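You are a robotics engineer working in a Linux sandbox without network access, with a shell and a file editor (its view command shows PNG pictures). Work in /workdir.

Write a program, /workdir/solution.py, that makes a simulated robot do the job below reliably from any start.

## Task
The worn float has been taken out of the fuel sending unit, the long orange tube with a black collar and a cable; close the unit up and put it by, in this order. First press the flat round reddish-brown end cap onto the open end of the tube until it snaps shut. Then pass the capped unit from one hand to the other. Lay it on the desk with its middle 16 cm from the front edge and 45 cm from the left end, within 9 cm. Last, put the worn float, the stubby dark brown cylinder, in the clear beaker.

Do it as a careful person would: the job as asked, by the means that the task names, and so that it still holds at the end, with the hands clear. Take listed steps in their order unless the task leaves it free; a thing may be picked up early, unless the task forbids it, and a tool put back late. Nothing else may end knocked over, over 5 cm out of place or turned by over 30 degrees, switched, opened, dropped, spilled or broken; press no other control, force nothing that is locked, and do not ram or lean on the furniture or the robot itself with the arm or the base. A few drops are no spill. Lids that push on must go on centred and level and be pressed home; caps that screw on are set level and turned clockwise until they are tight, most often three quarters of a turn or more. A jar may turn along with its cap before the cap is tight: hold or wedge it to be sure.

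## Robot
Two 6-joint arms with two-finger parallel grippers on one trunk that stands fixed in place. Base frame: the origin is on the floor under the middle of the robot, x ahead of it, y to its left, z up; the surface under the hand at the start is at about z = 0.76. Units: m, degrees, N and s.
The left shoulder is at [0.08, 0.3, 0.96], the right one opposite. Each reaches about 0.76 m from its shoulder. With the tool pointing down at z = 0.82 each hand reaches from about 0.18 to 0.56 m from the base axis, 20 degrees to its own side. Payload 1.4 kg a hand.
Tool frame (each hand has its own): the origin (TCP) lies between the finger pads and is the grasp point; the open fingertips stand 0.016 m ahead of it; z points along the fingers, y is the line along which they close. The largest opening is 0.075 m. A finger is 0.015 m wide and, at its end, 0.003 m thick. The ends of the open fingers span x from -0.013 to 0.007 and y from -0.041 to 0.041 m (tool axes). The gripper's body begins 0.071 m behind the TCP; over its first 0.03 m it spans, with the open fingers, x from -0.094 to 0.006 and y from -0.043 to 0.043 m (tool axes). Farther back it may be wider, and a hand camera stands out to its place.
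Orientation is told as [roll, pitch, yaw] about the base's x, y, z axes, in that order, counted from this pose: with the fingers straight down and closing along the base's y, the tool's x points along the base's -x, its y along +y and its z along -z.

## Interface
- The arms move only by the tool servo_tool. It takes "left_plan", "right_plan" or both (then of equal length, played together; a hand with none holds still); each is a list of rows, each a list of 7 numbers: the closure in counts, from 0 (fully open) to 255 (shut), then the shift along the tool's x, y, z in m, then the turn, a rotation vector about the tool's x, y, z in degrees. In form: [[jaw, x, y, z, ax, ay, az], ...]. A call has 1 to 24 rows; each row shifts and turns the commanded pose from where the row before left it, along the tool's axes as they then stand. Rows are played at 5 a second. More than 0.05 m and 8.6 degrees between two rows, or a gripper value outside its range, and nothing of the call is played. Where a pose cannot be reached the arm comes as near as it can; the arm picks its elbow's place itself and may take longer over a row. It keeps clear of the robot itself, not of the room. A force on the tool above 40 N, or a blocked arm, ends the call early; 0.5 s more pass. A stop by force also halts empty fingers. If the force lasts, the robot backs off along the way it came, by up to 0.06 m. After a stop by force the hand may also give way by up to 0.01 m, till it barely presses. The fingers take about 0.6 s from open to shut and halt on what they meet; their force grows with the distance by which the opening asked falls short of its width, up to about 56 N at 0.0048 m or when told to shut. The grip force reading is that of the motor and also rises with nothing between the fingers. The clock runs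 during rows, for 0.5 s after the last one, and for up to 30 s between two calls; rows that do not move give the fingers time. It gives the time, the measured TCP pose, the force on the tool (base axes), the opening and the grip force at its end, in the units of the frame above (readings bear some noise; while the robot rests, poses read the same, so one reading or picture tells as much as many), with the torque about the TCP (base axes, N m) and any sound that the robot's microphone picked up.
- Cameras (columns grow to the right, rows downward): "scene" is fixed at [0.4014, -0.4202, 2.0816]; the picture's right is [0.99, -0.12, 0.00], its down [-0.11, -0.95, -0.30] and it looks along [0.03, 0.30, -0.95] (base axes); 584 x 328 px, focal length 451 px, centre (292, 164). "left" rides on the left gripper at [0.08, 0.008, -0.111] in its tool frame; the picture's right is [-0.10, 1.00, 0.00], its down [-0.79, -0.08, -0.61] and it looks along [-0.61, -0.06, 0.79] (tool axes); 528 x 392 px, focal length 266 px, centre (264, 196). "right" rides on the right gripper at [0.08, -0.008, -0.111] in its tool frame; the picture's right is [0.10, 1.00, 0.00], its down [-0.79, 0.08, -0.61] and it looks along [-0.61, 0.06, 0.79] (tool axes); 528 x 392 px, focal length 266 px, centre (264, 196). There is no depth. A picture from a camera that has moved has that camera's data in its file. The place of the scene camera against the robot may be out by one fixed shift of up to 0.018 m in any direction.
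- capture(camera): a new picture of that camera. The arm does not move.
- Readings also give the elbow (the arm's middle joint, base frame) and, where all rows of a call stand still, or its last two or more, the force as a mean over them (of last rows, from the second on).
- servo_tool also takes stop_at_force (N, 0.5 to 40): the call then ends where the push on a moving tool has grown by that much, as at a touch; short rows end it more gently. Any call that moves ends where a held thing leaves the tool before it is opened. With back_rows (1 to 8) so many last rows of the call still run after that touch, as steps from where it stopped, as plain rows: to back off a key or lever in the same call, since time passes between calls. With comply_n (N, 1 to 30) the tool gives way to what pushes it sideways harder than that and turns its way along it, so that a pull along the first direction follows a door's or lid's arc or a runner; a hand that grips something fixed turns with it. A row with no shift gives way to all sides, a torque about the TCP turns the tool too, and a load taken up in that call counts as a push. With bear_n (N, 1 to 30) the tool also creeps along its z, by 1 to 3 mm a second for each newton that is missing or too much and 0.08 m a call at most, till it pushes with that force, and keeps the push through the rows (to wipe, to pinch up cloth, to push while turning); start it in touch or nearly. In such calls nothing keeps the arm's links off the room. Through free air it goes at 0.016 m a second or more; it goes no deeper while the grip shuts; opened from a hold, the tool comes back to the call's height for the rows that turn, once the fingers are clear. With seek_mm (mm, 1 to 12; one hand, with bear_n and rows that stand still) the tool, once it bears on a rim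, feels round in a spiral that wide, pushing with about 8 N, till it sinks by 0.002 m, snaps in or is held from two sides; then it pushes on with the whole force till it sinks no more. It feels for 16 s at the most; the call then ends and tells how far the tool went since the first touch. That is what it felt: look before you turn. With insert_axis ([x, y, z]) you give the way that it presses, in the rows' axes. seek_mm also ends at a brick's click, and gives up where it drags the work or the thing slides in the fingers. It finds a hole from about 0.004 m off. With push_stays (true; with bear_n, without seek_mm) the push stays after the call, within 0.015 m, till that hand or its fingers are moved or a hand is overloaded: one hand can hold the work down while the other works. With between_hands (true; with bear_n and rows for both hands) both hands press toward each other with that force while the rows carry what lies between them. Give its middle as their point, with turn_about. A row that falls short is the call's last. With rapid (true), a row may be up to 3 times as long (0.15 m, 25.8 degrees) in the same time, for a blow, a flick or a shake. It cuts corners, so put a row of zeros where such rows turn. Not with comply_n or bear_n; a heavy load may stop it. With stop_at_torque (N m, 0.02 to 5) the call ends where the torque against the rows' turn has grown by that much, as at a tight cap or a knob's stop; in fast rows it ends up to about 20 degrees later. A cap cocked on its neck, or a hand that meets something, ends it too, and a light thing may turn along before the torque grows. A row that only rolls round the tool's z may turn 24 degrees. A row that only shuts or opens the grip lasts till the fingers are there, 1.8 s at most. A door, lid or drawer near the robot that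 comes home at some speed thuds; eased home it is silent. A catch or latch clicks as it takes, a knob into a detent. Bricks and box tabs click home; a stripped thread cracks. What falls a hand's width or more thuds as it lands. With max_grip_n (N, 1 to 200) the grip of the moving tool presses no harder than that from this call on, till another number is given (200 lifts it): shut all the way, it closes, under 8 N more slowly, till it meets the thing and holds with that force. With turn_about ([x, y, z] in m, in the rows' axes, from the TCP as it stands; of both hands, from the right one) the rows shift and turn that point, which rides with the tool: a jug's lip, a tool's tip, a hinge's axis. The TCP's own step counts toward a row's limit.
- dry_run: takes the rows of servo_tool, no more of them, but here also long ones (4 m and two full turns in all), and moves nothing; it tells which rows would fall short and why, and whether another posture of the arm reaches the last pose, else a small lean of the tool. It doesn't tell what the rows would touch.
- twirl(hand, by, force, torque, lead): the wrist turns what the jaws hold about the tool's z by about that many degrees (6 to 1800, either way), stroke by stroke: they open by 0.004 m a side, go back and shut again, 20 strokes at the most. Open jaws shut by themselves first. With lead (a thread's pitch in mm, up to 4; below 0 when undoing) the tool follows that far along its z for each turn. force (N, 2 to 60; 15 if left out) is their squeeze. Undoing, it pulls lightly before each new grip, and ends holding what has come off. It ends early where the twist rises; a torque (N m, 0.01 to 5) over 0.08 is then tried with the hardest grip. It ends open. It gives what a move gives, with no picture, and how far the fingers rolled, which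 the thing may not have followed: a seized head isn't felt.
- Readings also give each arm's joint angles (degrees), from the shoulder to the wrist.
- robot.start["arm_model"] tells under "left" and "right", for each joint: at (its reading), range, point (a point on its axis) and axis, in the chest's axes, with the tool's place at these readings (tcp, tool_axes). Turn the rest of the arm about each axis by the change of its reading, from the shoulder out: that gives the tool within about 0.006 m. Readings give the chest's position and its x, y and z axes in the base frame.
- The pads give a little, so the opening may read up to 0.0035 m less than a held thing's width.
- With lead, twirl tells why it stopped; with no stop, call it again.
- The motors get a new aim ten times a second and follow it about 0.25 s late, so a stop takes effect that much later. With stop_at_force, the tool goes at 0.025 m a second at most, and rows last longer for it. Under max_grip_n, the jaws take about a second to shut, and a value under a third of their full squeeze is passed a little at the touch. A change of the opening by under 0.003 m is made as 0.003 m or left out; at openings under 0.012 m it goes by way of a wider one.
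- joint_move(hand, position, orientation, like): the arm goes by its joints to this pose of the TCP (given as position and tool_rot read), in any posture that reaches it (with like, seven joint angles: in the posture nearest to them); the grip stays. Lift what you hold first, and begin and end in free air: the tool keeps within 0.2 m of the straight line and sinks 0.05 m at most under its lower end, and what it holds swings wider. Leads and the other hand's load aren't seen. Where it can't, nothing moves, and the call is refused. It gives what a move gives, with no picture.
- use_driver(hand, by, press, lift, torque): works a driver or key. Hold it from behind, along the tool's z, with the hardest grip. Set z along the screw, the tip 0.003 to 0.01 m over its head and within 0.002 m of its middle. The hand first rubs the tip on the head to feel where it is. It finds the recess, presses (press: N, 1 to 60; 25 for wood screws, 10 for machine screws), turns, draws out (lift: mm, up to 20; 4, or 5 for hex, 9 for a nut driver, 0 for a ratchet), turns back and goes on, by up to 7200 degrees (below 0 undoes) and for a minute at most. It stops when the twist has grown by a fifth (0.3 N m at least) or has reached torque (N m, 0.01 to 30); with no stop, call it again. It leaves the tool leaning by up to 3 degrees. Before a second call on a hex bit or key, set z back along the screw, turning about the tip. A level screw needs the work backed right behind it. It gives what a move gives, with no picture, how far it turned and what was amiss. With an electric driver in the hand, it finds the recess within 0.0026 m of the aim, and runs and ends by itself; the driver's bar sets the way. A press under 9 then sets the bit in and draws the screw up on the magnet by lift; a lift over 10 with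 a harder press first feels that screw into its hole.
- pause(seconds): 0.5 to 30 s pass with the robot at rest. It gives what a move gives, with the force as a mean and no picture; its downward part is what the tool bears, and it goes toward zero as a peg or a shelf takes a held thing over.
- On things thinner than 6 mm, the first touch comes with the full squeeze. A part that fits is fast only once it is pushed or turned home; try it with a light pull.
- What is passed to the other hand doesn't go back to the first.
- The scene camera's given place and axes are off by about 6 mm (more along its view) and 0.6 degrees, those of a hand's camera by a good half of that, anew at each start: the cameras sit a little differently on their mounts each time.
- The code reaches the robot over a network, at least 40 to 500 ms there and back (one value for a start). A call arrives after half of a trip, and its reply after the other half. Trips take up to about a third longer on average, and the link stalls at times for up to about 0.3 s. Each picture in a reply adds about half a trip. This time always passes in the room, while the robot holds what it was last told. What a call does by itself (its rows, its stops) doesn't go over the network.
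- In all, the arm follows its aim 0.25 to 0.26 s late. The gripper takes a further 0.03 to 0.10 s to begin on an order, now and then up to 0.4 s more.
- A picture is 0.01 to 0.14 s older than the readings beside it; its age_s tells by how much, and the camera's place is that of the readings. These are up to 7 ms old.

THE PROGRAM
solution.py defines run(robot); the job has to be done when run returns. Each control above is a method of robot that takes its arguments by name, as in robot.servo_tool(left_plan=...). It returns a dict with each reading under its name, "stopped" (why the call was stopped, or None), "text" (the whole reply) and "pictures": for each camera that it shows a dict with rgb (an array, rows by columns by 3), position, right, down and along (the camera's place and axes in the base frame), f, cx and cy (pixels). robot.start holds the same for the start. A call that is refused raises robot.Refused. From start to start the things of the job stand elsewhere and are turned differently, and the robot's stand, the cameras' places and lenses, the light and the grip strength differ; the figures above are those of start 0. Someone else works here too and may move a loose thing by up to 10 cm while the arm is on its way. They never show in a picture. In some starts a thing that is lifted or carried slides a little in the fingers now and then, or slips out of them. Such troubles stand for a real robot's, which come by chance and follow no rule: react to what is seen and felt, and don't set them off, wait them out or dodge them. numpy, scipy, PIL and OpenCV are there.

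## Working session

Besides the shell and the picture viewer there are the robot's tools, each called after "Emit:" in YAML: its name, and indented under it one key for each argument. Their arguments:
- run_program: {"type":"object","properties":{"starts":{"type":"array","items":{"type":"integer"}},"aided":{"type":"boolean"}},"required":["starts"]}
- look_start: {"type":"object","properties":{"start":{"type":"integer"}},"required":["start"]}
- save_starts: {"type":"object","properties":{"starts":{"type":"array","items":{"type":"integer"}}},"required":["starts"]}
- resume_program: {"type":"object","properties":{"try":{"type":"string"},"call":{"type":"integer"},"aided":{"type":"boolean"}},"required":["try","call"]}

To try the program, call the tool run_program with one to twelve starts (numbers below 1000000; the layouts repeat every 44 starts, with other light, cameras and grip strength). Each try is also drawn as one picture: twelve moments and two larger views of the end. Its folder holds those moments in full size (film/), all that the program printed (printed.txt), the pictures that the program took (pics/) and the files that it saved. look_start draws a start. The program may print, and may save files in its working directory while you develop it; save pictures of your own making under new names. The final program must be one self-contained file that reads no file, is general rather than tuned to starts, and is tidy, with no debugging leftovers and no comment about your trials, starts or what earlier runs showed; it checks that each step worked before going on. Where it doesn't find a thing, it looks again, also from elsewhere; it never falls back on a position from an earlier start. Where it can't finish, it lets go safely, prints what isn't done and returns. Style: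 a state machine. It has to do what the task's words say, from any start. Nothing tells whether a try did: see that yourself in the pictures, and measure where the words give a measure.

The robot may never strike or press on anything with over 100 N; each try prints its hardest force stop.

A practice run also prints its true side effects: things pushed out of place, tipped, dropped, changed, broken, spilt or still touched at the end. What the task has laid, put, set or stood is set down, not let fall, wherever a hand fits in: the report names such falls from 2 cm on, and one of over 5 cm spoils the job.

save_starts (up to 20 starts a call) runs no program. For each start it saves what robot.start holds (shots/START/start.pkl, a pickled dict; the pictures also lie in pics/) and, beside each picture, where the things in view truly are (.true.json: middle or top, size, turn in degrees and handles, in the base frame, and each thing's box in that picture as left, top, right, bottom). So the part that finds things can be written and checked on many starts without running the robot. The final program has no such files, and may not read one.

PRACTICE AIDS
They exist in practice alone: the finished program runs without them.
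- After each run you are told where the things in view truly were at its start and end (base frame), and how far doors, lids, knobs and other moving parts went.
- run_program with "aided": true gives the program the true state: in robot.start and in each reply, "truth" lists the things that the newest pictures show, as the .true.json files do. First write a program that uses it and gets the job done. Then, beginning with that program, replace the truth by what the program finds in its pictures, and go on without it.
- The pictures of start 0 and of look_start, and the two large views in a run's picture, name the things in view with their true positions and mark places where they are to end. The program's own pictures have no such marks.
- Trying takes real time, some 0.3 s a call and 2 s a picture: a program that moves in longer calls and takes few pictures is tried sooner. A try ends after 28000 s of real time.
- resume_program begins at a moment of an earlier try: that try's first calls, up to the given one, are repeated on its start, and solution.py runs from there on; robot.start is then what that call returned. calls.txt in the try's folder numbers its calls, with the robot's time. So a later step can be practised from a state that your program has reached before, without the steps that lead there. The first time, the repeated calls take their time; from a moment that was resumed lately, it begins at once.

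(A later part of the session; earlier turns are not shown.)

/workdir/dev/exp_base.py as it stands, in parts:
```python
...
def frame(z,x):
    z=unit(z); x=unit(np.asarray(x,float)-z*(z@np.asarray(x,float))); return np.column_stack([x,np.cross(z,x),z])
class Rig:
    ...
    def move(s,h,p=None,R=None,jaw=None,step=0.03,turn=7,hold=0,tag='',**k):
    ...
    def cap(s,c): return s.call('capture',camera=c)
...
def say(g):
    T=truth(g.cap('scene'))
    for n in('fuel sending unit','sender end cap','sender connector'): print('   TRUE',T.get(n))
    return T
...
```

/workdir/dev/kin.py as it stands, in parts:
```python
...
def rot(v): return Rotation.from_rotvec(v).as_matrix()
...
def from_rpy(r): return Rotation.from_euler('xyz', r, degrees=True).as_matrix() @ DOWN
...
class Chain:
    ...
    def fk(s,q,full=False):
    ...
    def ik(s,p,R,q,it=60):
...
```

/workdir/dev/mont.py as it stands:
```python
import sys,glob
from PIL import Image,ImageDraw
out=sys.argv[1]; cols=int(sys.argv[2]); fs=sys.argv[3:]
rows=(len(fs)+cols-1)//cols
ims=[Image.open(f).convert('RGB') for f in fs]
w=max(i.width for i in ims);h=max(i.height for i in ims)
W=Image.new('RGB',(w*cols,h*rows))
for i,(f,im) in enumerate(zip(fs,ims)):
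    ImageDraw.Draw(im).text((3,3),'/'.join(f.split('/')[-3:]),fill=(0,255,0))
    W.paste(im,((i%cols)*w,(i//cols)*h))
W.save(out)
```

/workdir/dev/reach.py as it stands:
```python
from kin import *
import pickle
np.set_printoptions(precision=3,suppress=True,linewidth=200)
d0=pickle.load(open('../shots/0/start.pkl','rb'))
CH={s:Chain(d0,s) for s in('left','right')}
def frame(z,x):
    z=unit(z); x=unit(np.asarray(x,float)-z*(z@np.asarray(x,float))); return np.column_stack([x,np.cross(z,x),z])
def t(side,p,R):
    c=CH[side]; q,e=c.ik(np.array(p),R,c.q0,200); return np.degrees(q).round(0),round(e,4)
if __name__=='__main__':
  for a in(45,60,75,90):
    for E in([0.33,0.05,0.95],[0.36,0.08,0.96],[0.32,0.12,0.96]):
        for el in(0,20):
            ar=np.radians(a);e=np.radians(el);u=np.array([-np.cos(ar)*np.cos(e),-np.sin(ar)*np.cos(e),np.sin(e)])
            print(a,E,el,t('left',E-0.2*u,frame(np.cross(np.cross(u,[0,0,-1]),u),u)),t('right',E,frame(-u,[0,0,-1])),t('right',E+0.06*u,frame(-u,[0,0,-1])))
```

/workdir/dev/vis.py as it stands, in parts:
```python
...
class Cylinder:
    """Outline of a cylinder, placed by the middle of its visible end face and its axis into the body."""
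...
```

View /workdir/v/m.png

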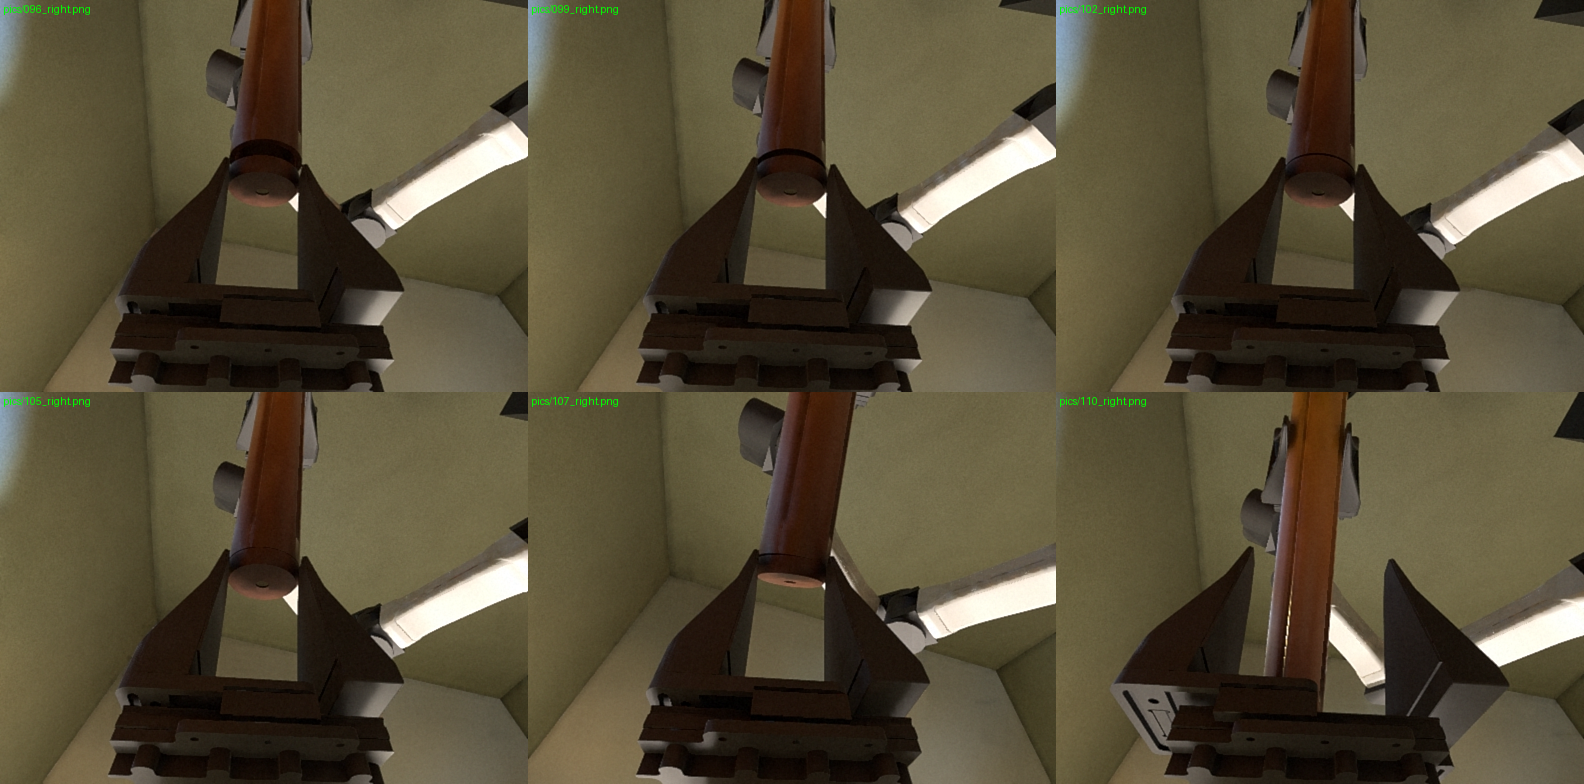

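```bash
cd /workdir/dev; python3 - <<'E'
from reach import *
for a in(50,65,80):
  for F in([0.45,0.22,0.765],[0.48,0.15,0.765]):
    for el in(55,65,72):
        ar=np.radians(a);e=np.radians(el);u=np.array([-np.cos(ar)*np.cos(e),-np.sin(ar)*np.cos(e),np.sin(e)]); E=F+0.383*u
        R=frame(-u,[0,0,-1])@rot([0,-np.radians(21),0]); L=frame(np.cross(np.cross(u,[0,0,-1]),u),u)
        print(a,F,el,E,[t('left',E-0.19*u,rot(u*np.radians(r))@L)[0] for r in(0,25,45)],t('right',E+0.02*u,R)[0],t('right',E+0.06*u,R)[0])
E
cd ..; cat > dev/e5.py <<'E'
CAP=Cylinder(0.0202,0.0098,0.21,rings=[(0.0039,0.0008,12)],side_points=3)
TUBE=Cylinder(0.0223,0.14,rings=[(0.0185,0,36)],far_end=False,side_points=30)
def main(robot):
    g=Rig(robot)
    g.move('left',[0.45,0.22,0.90])
    ar=np.radians(60);e=np.radians(65);u=np.array([-np.cos(ar)*np.cos(e),-np.sin(ar)*np.cos(e),np.sin(e)]); E=np.array([.47,.2,.765])+0.383*u
    R=frame(-u,[0,0,-1])@rot([0,-np.radians(21),0]); L=rot(u*np.radians(30))@frame(np.cross(np.cross(u,[0,0,-1]),u),u)
    g.move('right',[0.34,-0.12,1.15],R)
    g.move('left',[0.40,0.2,0.96],from_rpy([0,0,70]))
    g.move('left',E-0.19*u+[0,0,0.04],L); say(g)
    for i in range(8): g.move('left',g.cmd['left'][0]+[0,0,-0.007],hold=1)
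    say(g); g.cap('left')
    g.move('right',E+0.06*u+[0,-0.1,0],R); g.move('right',E+0.06*u,R); g.cap('right')
    ch=g.ch['right']; q=ch.ik(*g.cmd['right'],np.radians(g.last['right_joint angles'])[ch.USED])[0]
    for s in [1]*8+[-1]*10+[1]*10:
        q=q+s*np.radians([.2,.2,-.2,.2,.2,.2]); g.move('right',*ch.fk(q),tag='ID'); g.cap('right')
E
cat dev/kin.py dev/vis.py dev/exp_base.py dev/e5.py > solution.py; echo "_m=main
def main(r):
    _m(r); print('.\n'*1200)" >> solution.py
```

```text
50 [0.45, 0.22, 0.765] 55 [0.309 0.052 1.079] [array([ 6., 53., 68., 88., 47., 40.]), array([  1.,  34., 102.,  59.,  33.,  56.]), array([ -1.,  20., 131.,   8.,  26.,  87.])] [57. -5. 99. 30. 96.  4.] [57. -8. 94. 38. 96.  4.]
50 [0.45, 0.22, 0.765] 65 [0.346 0.096 1.112] [array([ 2., 67., 36., 88., 45., 29.]), array([-3., 44., 89., 81., 27., 42.]), array([ -5.,  26., 122.,  24.,  18.,  81.])] [55. 22. 52. 60. 94.  4.] [55. 25. 38. 72. 94.  4.]
50 [0.45, 0.22, 0.765] 72 [0.374 0.129 1.129] [array([-1., 72., 25., 86., 44., 20.]), array([-6., 54., 77., 88., 25., 30.]), array([ -8.,  33., 112.,  41.,  13.,  71.])] [54. 35. 31. 74. 93.  3.] [55. 33. 29. 76. 93.  4.]
50 [0.48, 0.15, 0.765] 55 [ 0.339 -0.018  1.079] [array([14., 64., 46., 88., 43., 49.]), array([11., 36., 97., 46., 31., 75.]), array([ 11.,  24., 128., -12.,  32., 108.])] [ 43. -12. 105.  32.  84.  -4.] [ 43. -15.  99.  40.  84.  -4.]
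50 [0.48, 0.15, 0.765] 65 [0.376 0.026 1.112] [array([10., 78., 19., 88., 38., 37.]), array([ 7., 45., 84., 65., 23., 63.]), array([  7.,  28., 123., -10.,  22., 112.])] [45. 13. 65. 57. 86. -4.] [45. 14. 54. 67. 86. -4.]
50 [0.48, 0.15, 0.765] 72 [0.404 0.059 1.129] [array([ 7., 85.,  2., 88., 36., 27.]), array([ 4., 54., 72., 84., 19., 50.]), array([  4.,  31., 120.,  -9.,  16., 116.])] [46. 35. 27. 77. 87. -3.] [45. 32. 26. 78. 87. -4.]
65 [0.45, 0.22, 0.765] 55 [0.357 0.021 1.079] [array([ 5., 46., 79., 81., 40., 57.]), array([  3.,  24., 117.,  27.,  32.,  87.]), array([  4.,  16., 144., -28.,  37., 118.])] [ 40.  -1.  95.  33.  70. -14.] [ 39.  -4.  90.  41.  68. -16.]
65 [0.45, 0.22, 0.765] 65 [0.382 0.073 1.112] [array([ 0., 56., 66., 88., 35., 42.]), array([ -3.,  31., 109.,  41.,  23.,  78.]), array([ -2.,  19., 141., -29.,  27., 118.])] [ 45.  25.  47.  63.  76. -14.] [ 45.  31.  27.  78.  75. -14.]
65 [0.45, 0.22, 0.765] 72 [0.4   0.113 1.129] [array([-3., 72., 35., 88., 33., 30.]), array([ -6.,  38., 101.,  57.,  17.,  66.]), array([ -5.,  23., 139., -33.,  20., 118.])] [ 48.  38.  26.  76.  79. -13.] [ 48.  35.  25.  77.  79. -14.]
65 [0.48, 0.15, 0.765] 55 [ 0.387 -0.049  1.079] [array([13., 53., 66., 77., 37., 70.]), array([ 13.,  29., 112.,  13.,  36., 105.]), array([ 16.,  23., 135., -35.,  47., 118.])] [ 27.  -4.  96.  38.  59. -24.] [ 24.  -5.  89.  48.  57. -26.]
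65 [0.48, 0.15, 0.765] 65 [0.412 0.003 1.112] [array([ 9., 62., 53., 88., 30., 55.]), array([  8.,  32., 109.,  16.,  25., 104.]), array([ 10.,  26., 135., -41.,  37., 118.])] [ 35.  20.  55.  64.  69. -22.] [ 33.  23.  39.  76.  68. -23.]
65 [0.48, 0.15, 0.765] 72 [0.43  0.043 1.129] [array([ 6., 79., 21., 88., 26., 42.]), array([  5.,  35., 105.,  20.,  17., 102.]), array([  6.,  30., 134., -48.,  30., 118.])] [ 39.  37.  25.  78.  74. -21.] [ 38.  33.  25.  78.  74. -21.]
80 [0.45, 0.22, 0.765] 55 [0.412 0.004 1.079] [array([ 4., 38., 92., 58., 35., 80.]), array([  5.,  19., 129.,  -3.,  39., 115.]), array([ 10.,  17., 149., -46.,  54., 118.])] [ 29.  13.  76.  48.  50. -35.] [ 26.  13.  68.  58.  48. -38.]
80 [0.45, 0.22, 0.765] 65 [0.422 0.061 1.112] [array([-1., 45., 85., 73., 27., 65.]), array([ -1.,  21., 128.,  -4.,  28., 116.]), array([  3.,  20., 149., -53.,  44., 118.])] [ 38.  38.  27.  77.  61. -32.] [ 36.  35.  25.  78.  60. -34.]
80 [0.45, 0.22, 0.765] 72 [0.429 0.103 1.129] [array([-4., 52., 77., 88., 23., 51.]), array([ -5.,  24., 127.,  -6.,  20., 118.]), array([ -2.,  24., 148., -61.,  37., 118.])] [ 43.  41.  25.  77.  68. -30.] [ 42.  37.  25.  77.  67. -31.]
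80 [0.48, 0.15, 0.765] 55 [ 0.442 -0.066  1.079] [array([13., 43., 83., 49., 35., 95.]), array([ 16.,  26., 121., -10.,  46., 118.]), array([ 21.,  25., 137., -45.,  64., 118.])] [ 17.  16.  71.  59.  42. -48.] [ 14.  18.  60.  71.  41. -52.]
80 [0.48, 0.15, 0.765] 65 [ 0.452 -0.009  1.112] [array([ 8., 47., 80., 57., 25., 86.]), array([ 10.,  27., 123., -18.,  35., 118.]), array([ 15.,  27., 139., -55.,  55., 118.])] [ 27.  38.  25.  84.  55. -42.] [ 26.  34.  25.  80.  54. -44.]
80 [0.48, 0.15, 0.765] 72 [0.459 0.033 1.129] [array([ 5., 51., 75., 69., 19., 75.]), array([  6.,  30., 124., -27.,  27., 118.]), array([ 11.,  30., 140., -63.,  48., 118.])] [ 34.  39.  25.  78.  63. -39.] [ 33.  41.  13.  88.  62. -39.]
```

Emit:
resume_program:
  try: "runs/007_start0"
  call: 43
  aided: true

```text
start 0: the program ran to its end; ended at 107 s after 74 calls; force stops 0; side effects: sender is still touched; sender/cap is still touched; picture: runs/010_start0/film.png
truly, at the start (base frame, m): fuel sending unit middle [0.51, 0.187, 0.794], turned -166.0 degrees; desk front top [0.438, -0.315, 0.76], turned -97.0 degrees; old sender float middle [0.344, -0.159, 0.775], turned 79.0 degrees; lab beaker middle [0.477, -0.319, 0.807], turned -64.0 degrees; sender connector middle [0.409, 0.159, 0.767], turned 60.0 degrees; connector latch middle [0.391, 0.151, 0.767], turned to -0.0 degrees (shut 0.0, open 14.0); sender end cap middle [0.467, -0.067, 0.765], turned -97.0 degrees; sender cable middle [0.561, 0.098, 0.782]; fuse holder cap middle [0.682, -0.315, 0.821], turned -97.0 degrees; tester switch middle [0.686, -0.275, 0.814], turned to -10.0 degrees (shut -10.0, open 10.0); fuel gauge tester middle [0.716, -0.267, 0.795], turned -97.0 degrees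; fuse dish middle [0.689, -0.41, 0.77], turned -97.0 degrees; smoked five amp fuse middle [0.686, -0.432, 0.767], turned -97.0 degrees; test probe middle [0.631, -0.074, 0.768], turned 101.0 degrees; test probe middle [0.656, -0.085, 0.768], turned 97.0 degrees; tester battery middle [0.764, -0.227, 0.796], turned -97.0 degrees
truly, at the end (base frame, m): fuel sending unit middle [0.422, 0.133, 0.93], turned 94.0 degrees; desk front top [0.438, -0.315, 0.76], turned -97.0 degrees; old sender float middle [0.344, -0.159, 0.775], turned 79.0 degrees; lab beaker middle [0.477, -0.319, 0.807], turned -64.0 degrees; sender end cap middle [0.376, 0.068, 1.158], turned -55.0 degrees; sender cable middle [0.51, 0.127, 0.847]; sender connector middle [0.427, -0.015, 0.875], turned 144.0 degrees; test probe middle [0.631, -0.074, 0.768], turned 101.0 degrees; test probe middle [0.656, -0.085, 0.768], turned 97.0 degrees; black lead plug middle [0.732, -0.045, 0.797], turned -77.0 degrees; red lead plug middle [0.746, -0.079, 0.797], turned -77.0 degrees; multimeter dial middle [0.785, -0.048, 0.801], turned to 0.0 degrees (shut 0.0, open 135.0); test lead middle [0.789, -0.035, 0.764]; multimeter middle [0.799, -0.044, 0.78], turned -77.0 degrees; test lead middle [0.809, -0.039, 0.766]
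truly, parts that move: connector latch turns from 0 (shut) to 14 (open) degrees: -0 at the start, -0 to -0 on the way, -0 at the end; tester switch turns from -10 (shut) to 10 (open) degrees: -10 at the start, -10 to -10 on the way, -10 at the end; multimeter dial turns from 0 (shut) to 135 (open) degrees: 0 at the start, 0 to 0 on the way, 0 at the end; caliper slider slides from 0 (shut) to 150 (open) mm: 0 at the start, 0 to 0 on the way, 0 at the end
] w=0.04 g=49.5 q=[45.3, 26.6, 0.0, 36.1, 74.2, 79.6, -10.0] dq=[ 0.1  1.6 -3.1  1.3  0.4  0.2] []
.
.
.
.
.
.
.
.
.
.
.
.
.
.
.
.
.
.
.
.
.
.
.
.
.
.
.
.
.
.
.
.
.
.
.
.
.
.
.
.
.
.
.
.
.
.
.
.
.
.
.
.
.
.
.
.
.
.
.
.
.
.
.
.
.
.
.
.
.
.
.
.
.
.
.
.
.
.
.
.
.
.
.
.
.
.
.
.
.
.
.
.
.
.
.
.
.
.
.
.
.
.
.
.
.
.
.
.
.
.
.
.
.
.
.
.
.
.
.
.
.
.
.
.
.
.
.
.
.
.
.
.
.
.
.
.
.
.
.
.
.
.
.
.
.
.
.
.
.
.
.
.
.
.
.
.
.
.
.
.
.
.
.
.
.
.
.
.
.
.
.
.
.
.
.
.
.
.
.
.
.
.
.
.
.
.
.
.
.
.
.
.
.
.
.
.
.
.
.
.
.
.
.
.
.
.
.
.
.
.
.
.
.
.
.
.
.
.
.
.
.
.
.
.
.
.
.
.
.
.
.
.
.
.
.
.
.
.
.
.
.
.
.
.
.
.
.
.
.
.
.
.
.
.
.
.
.
.
.
.
.
.
.
.
.
.
.
.
.
.
.
.
.
.
.
.
.
.
.
.
.
.
.
.
.
.
.
.
.
.
.
.
.
.
.
.
.
.
.
.
.
.
.
.
.
.
.
.
.
.
.
.
.
.
.
.
.
.
.
.
.
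.
.
.
.
.
.
.
.
.
.
.
.
.
.
.
.
.
.
.
.
.
.
.
.
.
.
.
.
.
.
.
.
.
.
.
.
.
.
.
.
.
.
.
.
.
.
.
.
.
.
.
.
.
.
.
.
.
.
.
.
.
.
.
.
.
.
.
.
.
.
.
.
.
.
.
.
.
.
.
.
.
.
.
.
.
.
.
.
.
.
.
.
.
.
.
.
.
.
.
.
.
.
.
.
.
.
.
.
.
.
.
.
.
.
.
.
.
.
.
.
.
.
.
.
.
.
.
.
.
.
.
.
.
.
.
.
.
.
.
.
.
.
.
.
.
.
.
.
.
.
.
.
.
.
.
.
.
.
.
.
.
.
.
.
.
.
.
.
.
.
.
.
.
.
.
.
.
.
.
.
.
.
.
.
.
.
.
.
.
.
.
.
.
.
.
.
.
.
.
.
.
.
.
.
.
.
.
.
.
.
.
.
.
.
.
.
.
.
.
.
.
.
.
.
.
.
.
.
.
.
.
.
.
.
.
.
.
.
.
.
.
.
.
.
.
.
.
.
.
.
.
.
.
.
.
.
.
.
.
.
.
.
.
.
.
.
.
.
.
.
.
.
.
.
.
.
.
.
.
.
.
.
.
.
.
.
.
.
.
.
.
.
.
.
.
.
.
.
.
.
.
.
.
.
.
.
.
.
.
.
.
.
.
.
.
.
.
.
.
.
.
.
.
.
.
.
.
.
.
.
.
.
.
.
.
.
.
.
.
.
.
.
.
.
.
.
.
.
.
.
.
.
.
.
.
.
.
.
.
.
.
.
.
.
.
.
.
.
.
.
.
.
.
.
.
.
.
.
.
.
.
.
.
.
.
.
.
.
.
.
.
.
.
.
.
.
.
.
.
.
.
.
.
.
.
.
.
.
.
.
.
.
.
.
.
.
.
.
.
.
.
.
.
.
.
.
.
.
.
.
.
.
.
.
.
.
.
.
.
.
.
.
.
.
.
.
.
.
.
.
.
.
.
.
.
.
.
.
.
.
.
.
.
.
.
.
.
.
.
.
.
.
.
.
.
.
.
.
.
.
.
.
.
.
.
.
.
.
.
.
.
.
.
.
.
.
.
.
.
.
.
.
.
.
.
.
.
.
.
.
.
.
.
.
.
.
.
.
.
.
.
.
.
.
.
.
.
.
.
.
.
.
.
.
.
.
.
.
.
.
.
.
.
.
.
.
.
.
.
.
.
.
.
.
.
.
.
.
.
.
.
.
.
.
.
.
.
.
.
.
.
.
.
.
.
.
.
.
.
.
.
.
.
.
.
.
.
.
.
.
.
.
.
.
.
.
.
.
.
.
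.
.
.
.
.
.
.
.
.
.
.
.
.
.
.
.
.
.
.
.
.
.
.
.
.
.
.
.
.
.
.
.
.
.
.
.
.
.
.
.
.
.
.
.
.
.
.
.
.
.
.
.
.
.
.
.
.
.
.
.
.
.
.
.
.
.
.
.
.
.
.
.
.
.
.
.
.
.
.
.
.
.
.
.
.
.
.
.
.
.
.
.
.
.
.
.
.
.
.
.
.
.
.
.
.
.
.
.
.
.
.
.
.
.
.
.
.
.
.
.
.
.
.
.
.
.
.
.
.
.
.
.
.
.
.
.
.
.
.
.
.
.
.
.
.
.
.
.
.
.
.
.
.
.
.
.
.
.
.
.
.
.
.
.
.
.
.
.
.
.
.
.
.
.
.
.
.
.
.
.
.
.
.
.
.
.
.
.
.
.
.
.
.
.
.
.
.
.
.
.
.
.
.
.
.
.
.
.
.
.
.
.
.
.
.
.
.
.
.
.
.
.
.
.
.
.
.
.
.
.
.
.
.
.
.
.
.
.
.
.
.
.
.
.
.
.
.
.
.
.
.
.
.
.
.
.
.
.
.
.
.
.
.
.
.
.
.
.
.
.
.
.
.
.
.
.
.
.
.
```

```bash
cd /workdir; R=$(ls -d runs/* | tail -1); cd $R; grep -v -E '^(\.|ID)' printed.txt| cut -c1-250 | grep -v -E 'end cap' ;  python3 /workdir/dev/mont.py /workdir/v/m.png 3 $(ls pics/*.png | tail -31 | head -3)
```

```text
 t=51.7 left p=[0.4451 0.2195 0.8913] dp=[-4.9 -0.5 -8.7] dR=[0.3 1.7 0.2] F=[3.3, -1.6, -3.7] T=[0.05, 0.13, 0.04] w=0.0432 g=55.9 q=[12.0, 43.8, 0.0, 65.1, 75.0, 90.7, 1.1] dq=[-0.2 -0.9 -0.9  0.   0.  -0.4] []
 t=53.8 right p=[ 0.337  -0.1202  1.1458] dp=[-3.  -0.2 -4.2] dR=[ 0.2  0.9 -0.1] F=[-3.8, -2.0, -6.6] T=[0.12, -0.04, 0.02] w=0.0403 g=51.2 q=[23.6, -6.2, 0.0, 79.5, 67.4, 64.4, -26.7] dq=[ 0.   0.5 -1.3  0.3  0.3 -0.5] []
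 t=56.9 left p=[0.3984 0.2004 0.9582] dp=[-1.6  0.4 -1.8] dR=[ 0.1  0.5 -0.4] F=[5.1, -0.6, -2.4] T=[-0.15, 0.08, -0.06] w=0.0432 g=55.3 q=[9.3, 19.6, 0.0, 86.5, 74.4, 90.0, 79.0] dq=[ 0.  -0.2 -0.2 -0.1  0.   0.4] []
 t=59.7 left p=[0.4278 0.1329 0.9754] dp=[-1.4  3.5 -4.5] dR=[3.1 0.1 0.6] F=[-5.3, -2.6, -0.8] T=[0.15, 0.07, 0.07] w=0.0432 g=56.0 q=[-0.3, 26.4, 0.0, 105.1, 42.4, 24.7, 83.5] dq=[ 0.3  1.  -0.3 -1.  -3.1  0.3] []
   TRUE {'name': 'fuel sending unit', 'centre': [0.42, 0.134, 0.985], 'size': [0.077, 0.069, 0.383], 'yaw': 94.0, 'tilt': 32, 'foot_top_z': [0.796, 1.174]}
   TRUE {'name': 'sender connector', 'centre': [0.422, -0.012, 0.93], 'size': [0.022, 0.015, 0.07], 'yaw': 143.0, 'tilt': 96, 'foot_top_z': [0.914, 0.945]}
 t=61.1 left p=[0.4282 0.1326 0.9681] dp=[-1.   3.2 -4.8] dR=[3.1 0.7 0.5] F=[-1.6, -0.9, -0.6] T=[0.03, 0.14, 0.02] w=0.0432 g=55.6 q=[-0.3, 27.5, 0.0, 105.3, 41.8, 24.6, 83.4] dq=[ 0.3  0.6  0.2 -1.8 -3.1  0.3] []
 t=62.2 left p=[0.4283 0.1322 0.9611] dp=[-0.9  2.8 -4.8] dR=[3.  0.6 0.4] F=[0.3, 1.0, -1.3] T=[0.05, 0.11, 0.0] w=0.0432 g=56.0 q=[-0.3, 28.2, 0.0, 105.9, 40.2, 24.6, 83.5] dq=[ 0.2  0.6  0.1 -1.5 -3.   0.3] []
 t=63.3 left p=[0.4278 0.1321 0.9545] dp=[-1.4  2.7 -4.4] dR=[3.  0.4 0.4] F=[-0.3, 1.0, -1.0] T=[0.05, 0.08, 0.0] w=0.0432 g=55.7 q=[-0.2, 28.9, 0.0, 106.8, 38.6, 24.6, 83.5] dq=[ 0.2  0.8 -0.1 -1.4 -3.   0.3] []
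 t=64.4 left p=[0.4281 0.1322 0.9478] dp=[-1.1  2.8 -4.1] dR=[3.  0.4 0.4] F=[0.9, 0.5, -1.1] T=[0.04, 0.11, 0.0] w=0.0432 g=56.2 q=[-0.2, 29.7, 0.0, 107.2, 37.3, 24.6, 83.5] dq=[ 0.2  0.8  0.  -1.5 -3.   0.3] []
 t=65.5 left p=[0.4282 0.132  0.9408] dp=[-1.   2.6 -4.1] dR=[3.1 0.5 0.4] F=[-0.1, 1.7, -0.9] T=[0.05, 0.09, 0.0] w=0.0432 g=55.9 q=[-0.2, 30.6, 0.0, 107.7, 36.1, 24.6, 83.5] dq=[ 0.2  0.9 -0.  -1.5 -3.1  0.2] []
 t=66.6 left p=[0.4288 0.1321 0.934 ] dp=[-0.4  2.7 -3.9] dR=[3.1 0.4 0.5] F=[0.0, 0.7, -1.4] T=[0.03, 0.12, 0.05] w=0.0432 g=55.6 q=[-0.2, 31.5, 0.0, 108.1, 34.7, 24.6, 83.6] dq=[ 0.2  0.9 -0.  -1.3 -3.1  0. ] []
 t=67.8 left p=[0.4277 0.1317 0.9261] dp=[-1.5  2.3 -4.8] dR=[3.1 0.2 0.5] F=[-0.2, 1.1, -0.6] T=[0.02, 0.06, -0.01] w=0.0432 g=55.8 q=[-0.2, 32.3, 0.0, 109.0, 32.7, 24.6, 83.6] dq=[ 0.2  1.  -0.5 -0.7 -3.1  0. ] []
 t=68.9 left p=[0.4284 0.1309 0.9192] dp=[-0.8  1.5 -4.7] dR=[3.  0.1 0.5] F=[1.3, 1.3, -0.9] T=[0.02, 0.05, -0.02] w=0.0432 g=55.7 q=[0.0, 33.2, 0.0, 109.3, 30.9, 24.6, 84.0] dq=[ 0.   1.  -0.4 -0.4 -3.1 -0.2] []
   TRUE {'name': 'fuel sending unit', 'centre': [0.422, 0.133, 0.93], 'size': [0.077, 0.069, 0.383], 'yaw': 94.0, 'tilt': 32, 'foot_top_z': [0.741, 1.119]}
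   TRUE {'name': 'sender connector', 'centre': [0.429, -0.016, 0.876], 'size': [0.022, 0.015, 0.07], 'yaw': 145.0, 'tilt': 96, 'foot_top_z': [0.86, 0.892]}
 t=70.8 right p=[ 0.3742 -0.0632  1.1628] dp=[-2.2 -1.1 -3.7] dR=[0.2 0.3 0.3] F=[-5.6, -3.6, -8.0] T=[0.03, -0.08, 0.08] w=0.0403 g=50.4 q=[30.5, 8.2, 0.0, 60.7, 69.3, 68.8, -21.5] dq=[ 0.2  1.  -2.1  0.9  0.5  0.1] []
 t=72.3 right p=[0.3744 0.0365 1.1653] dp=[-2.  -1.4 -1.2] dR=[0.1 0.4 0.4] F=[-5.8, -5.8, -8.2] T=[0.09, -0.11, 0.06] w=0.0403 g=50.2 q=[43.6, 25.5, 0.0, 36.9, 73.0, 77.8, -11.6] dq=[ 0.1  1.  -1.9  0.7  0.6  0.1] []
```

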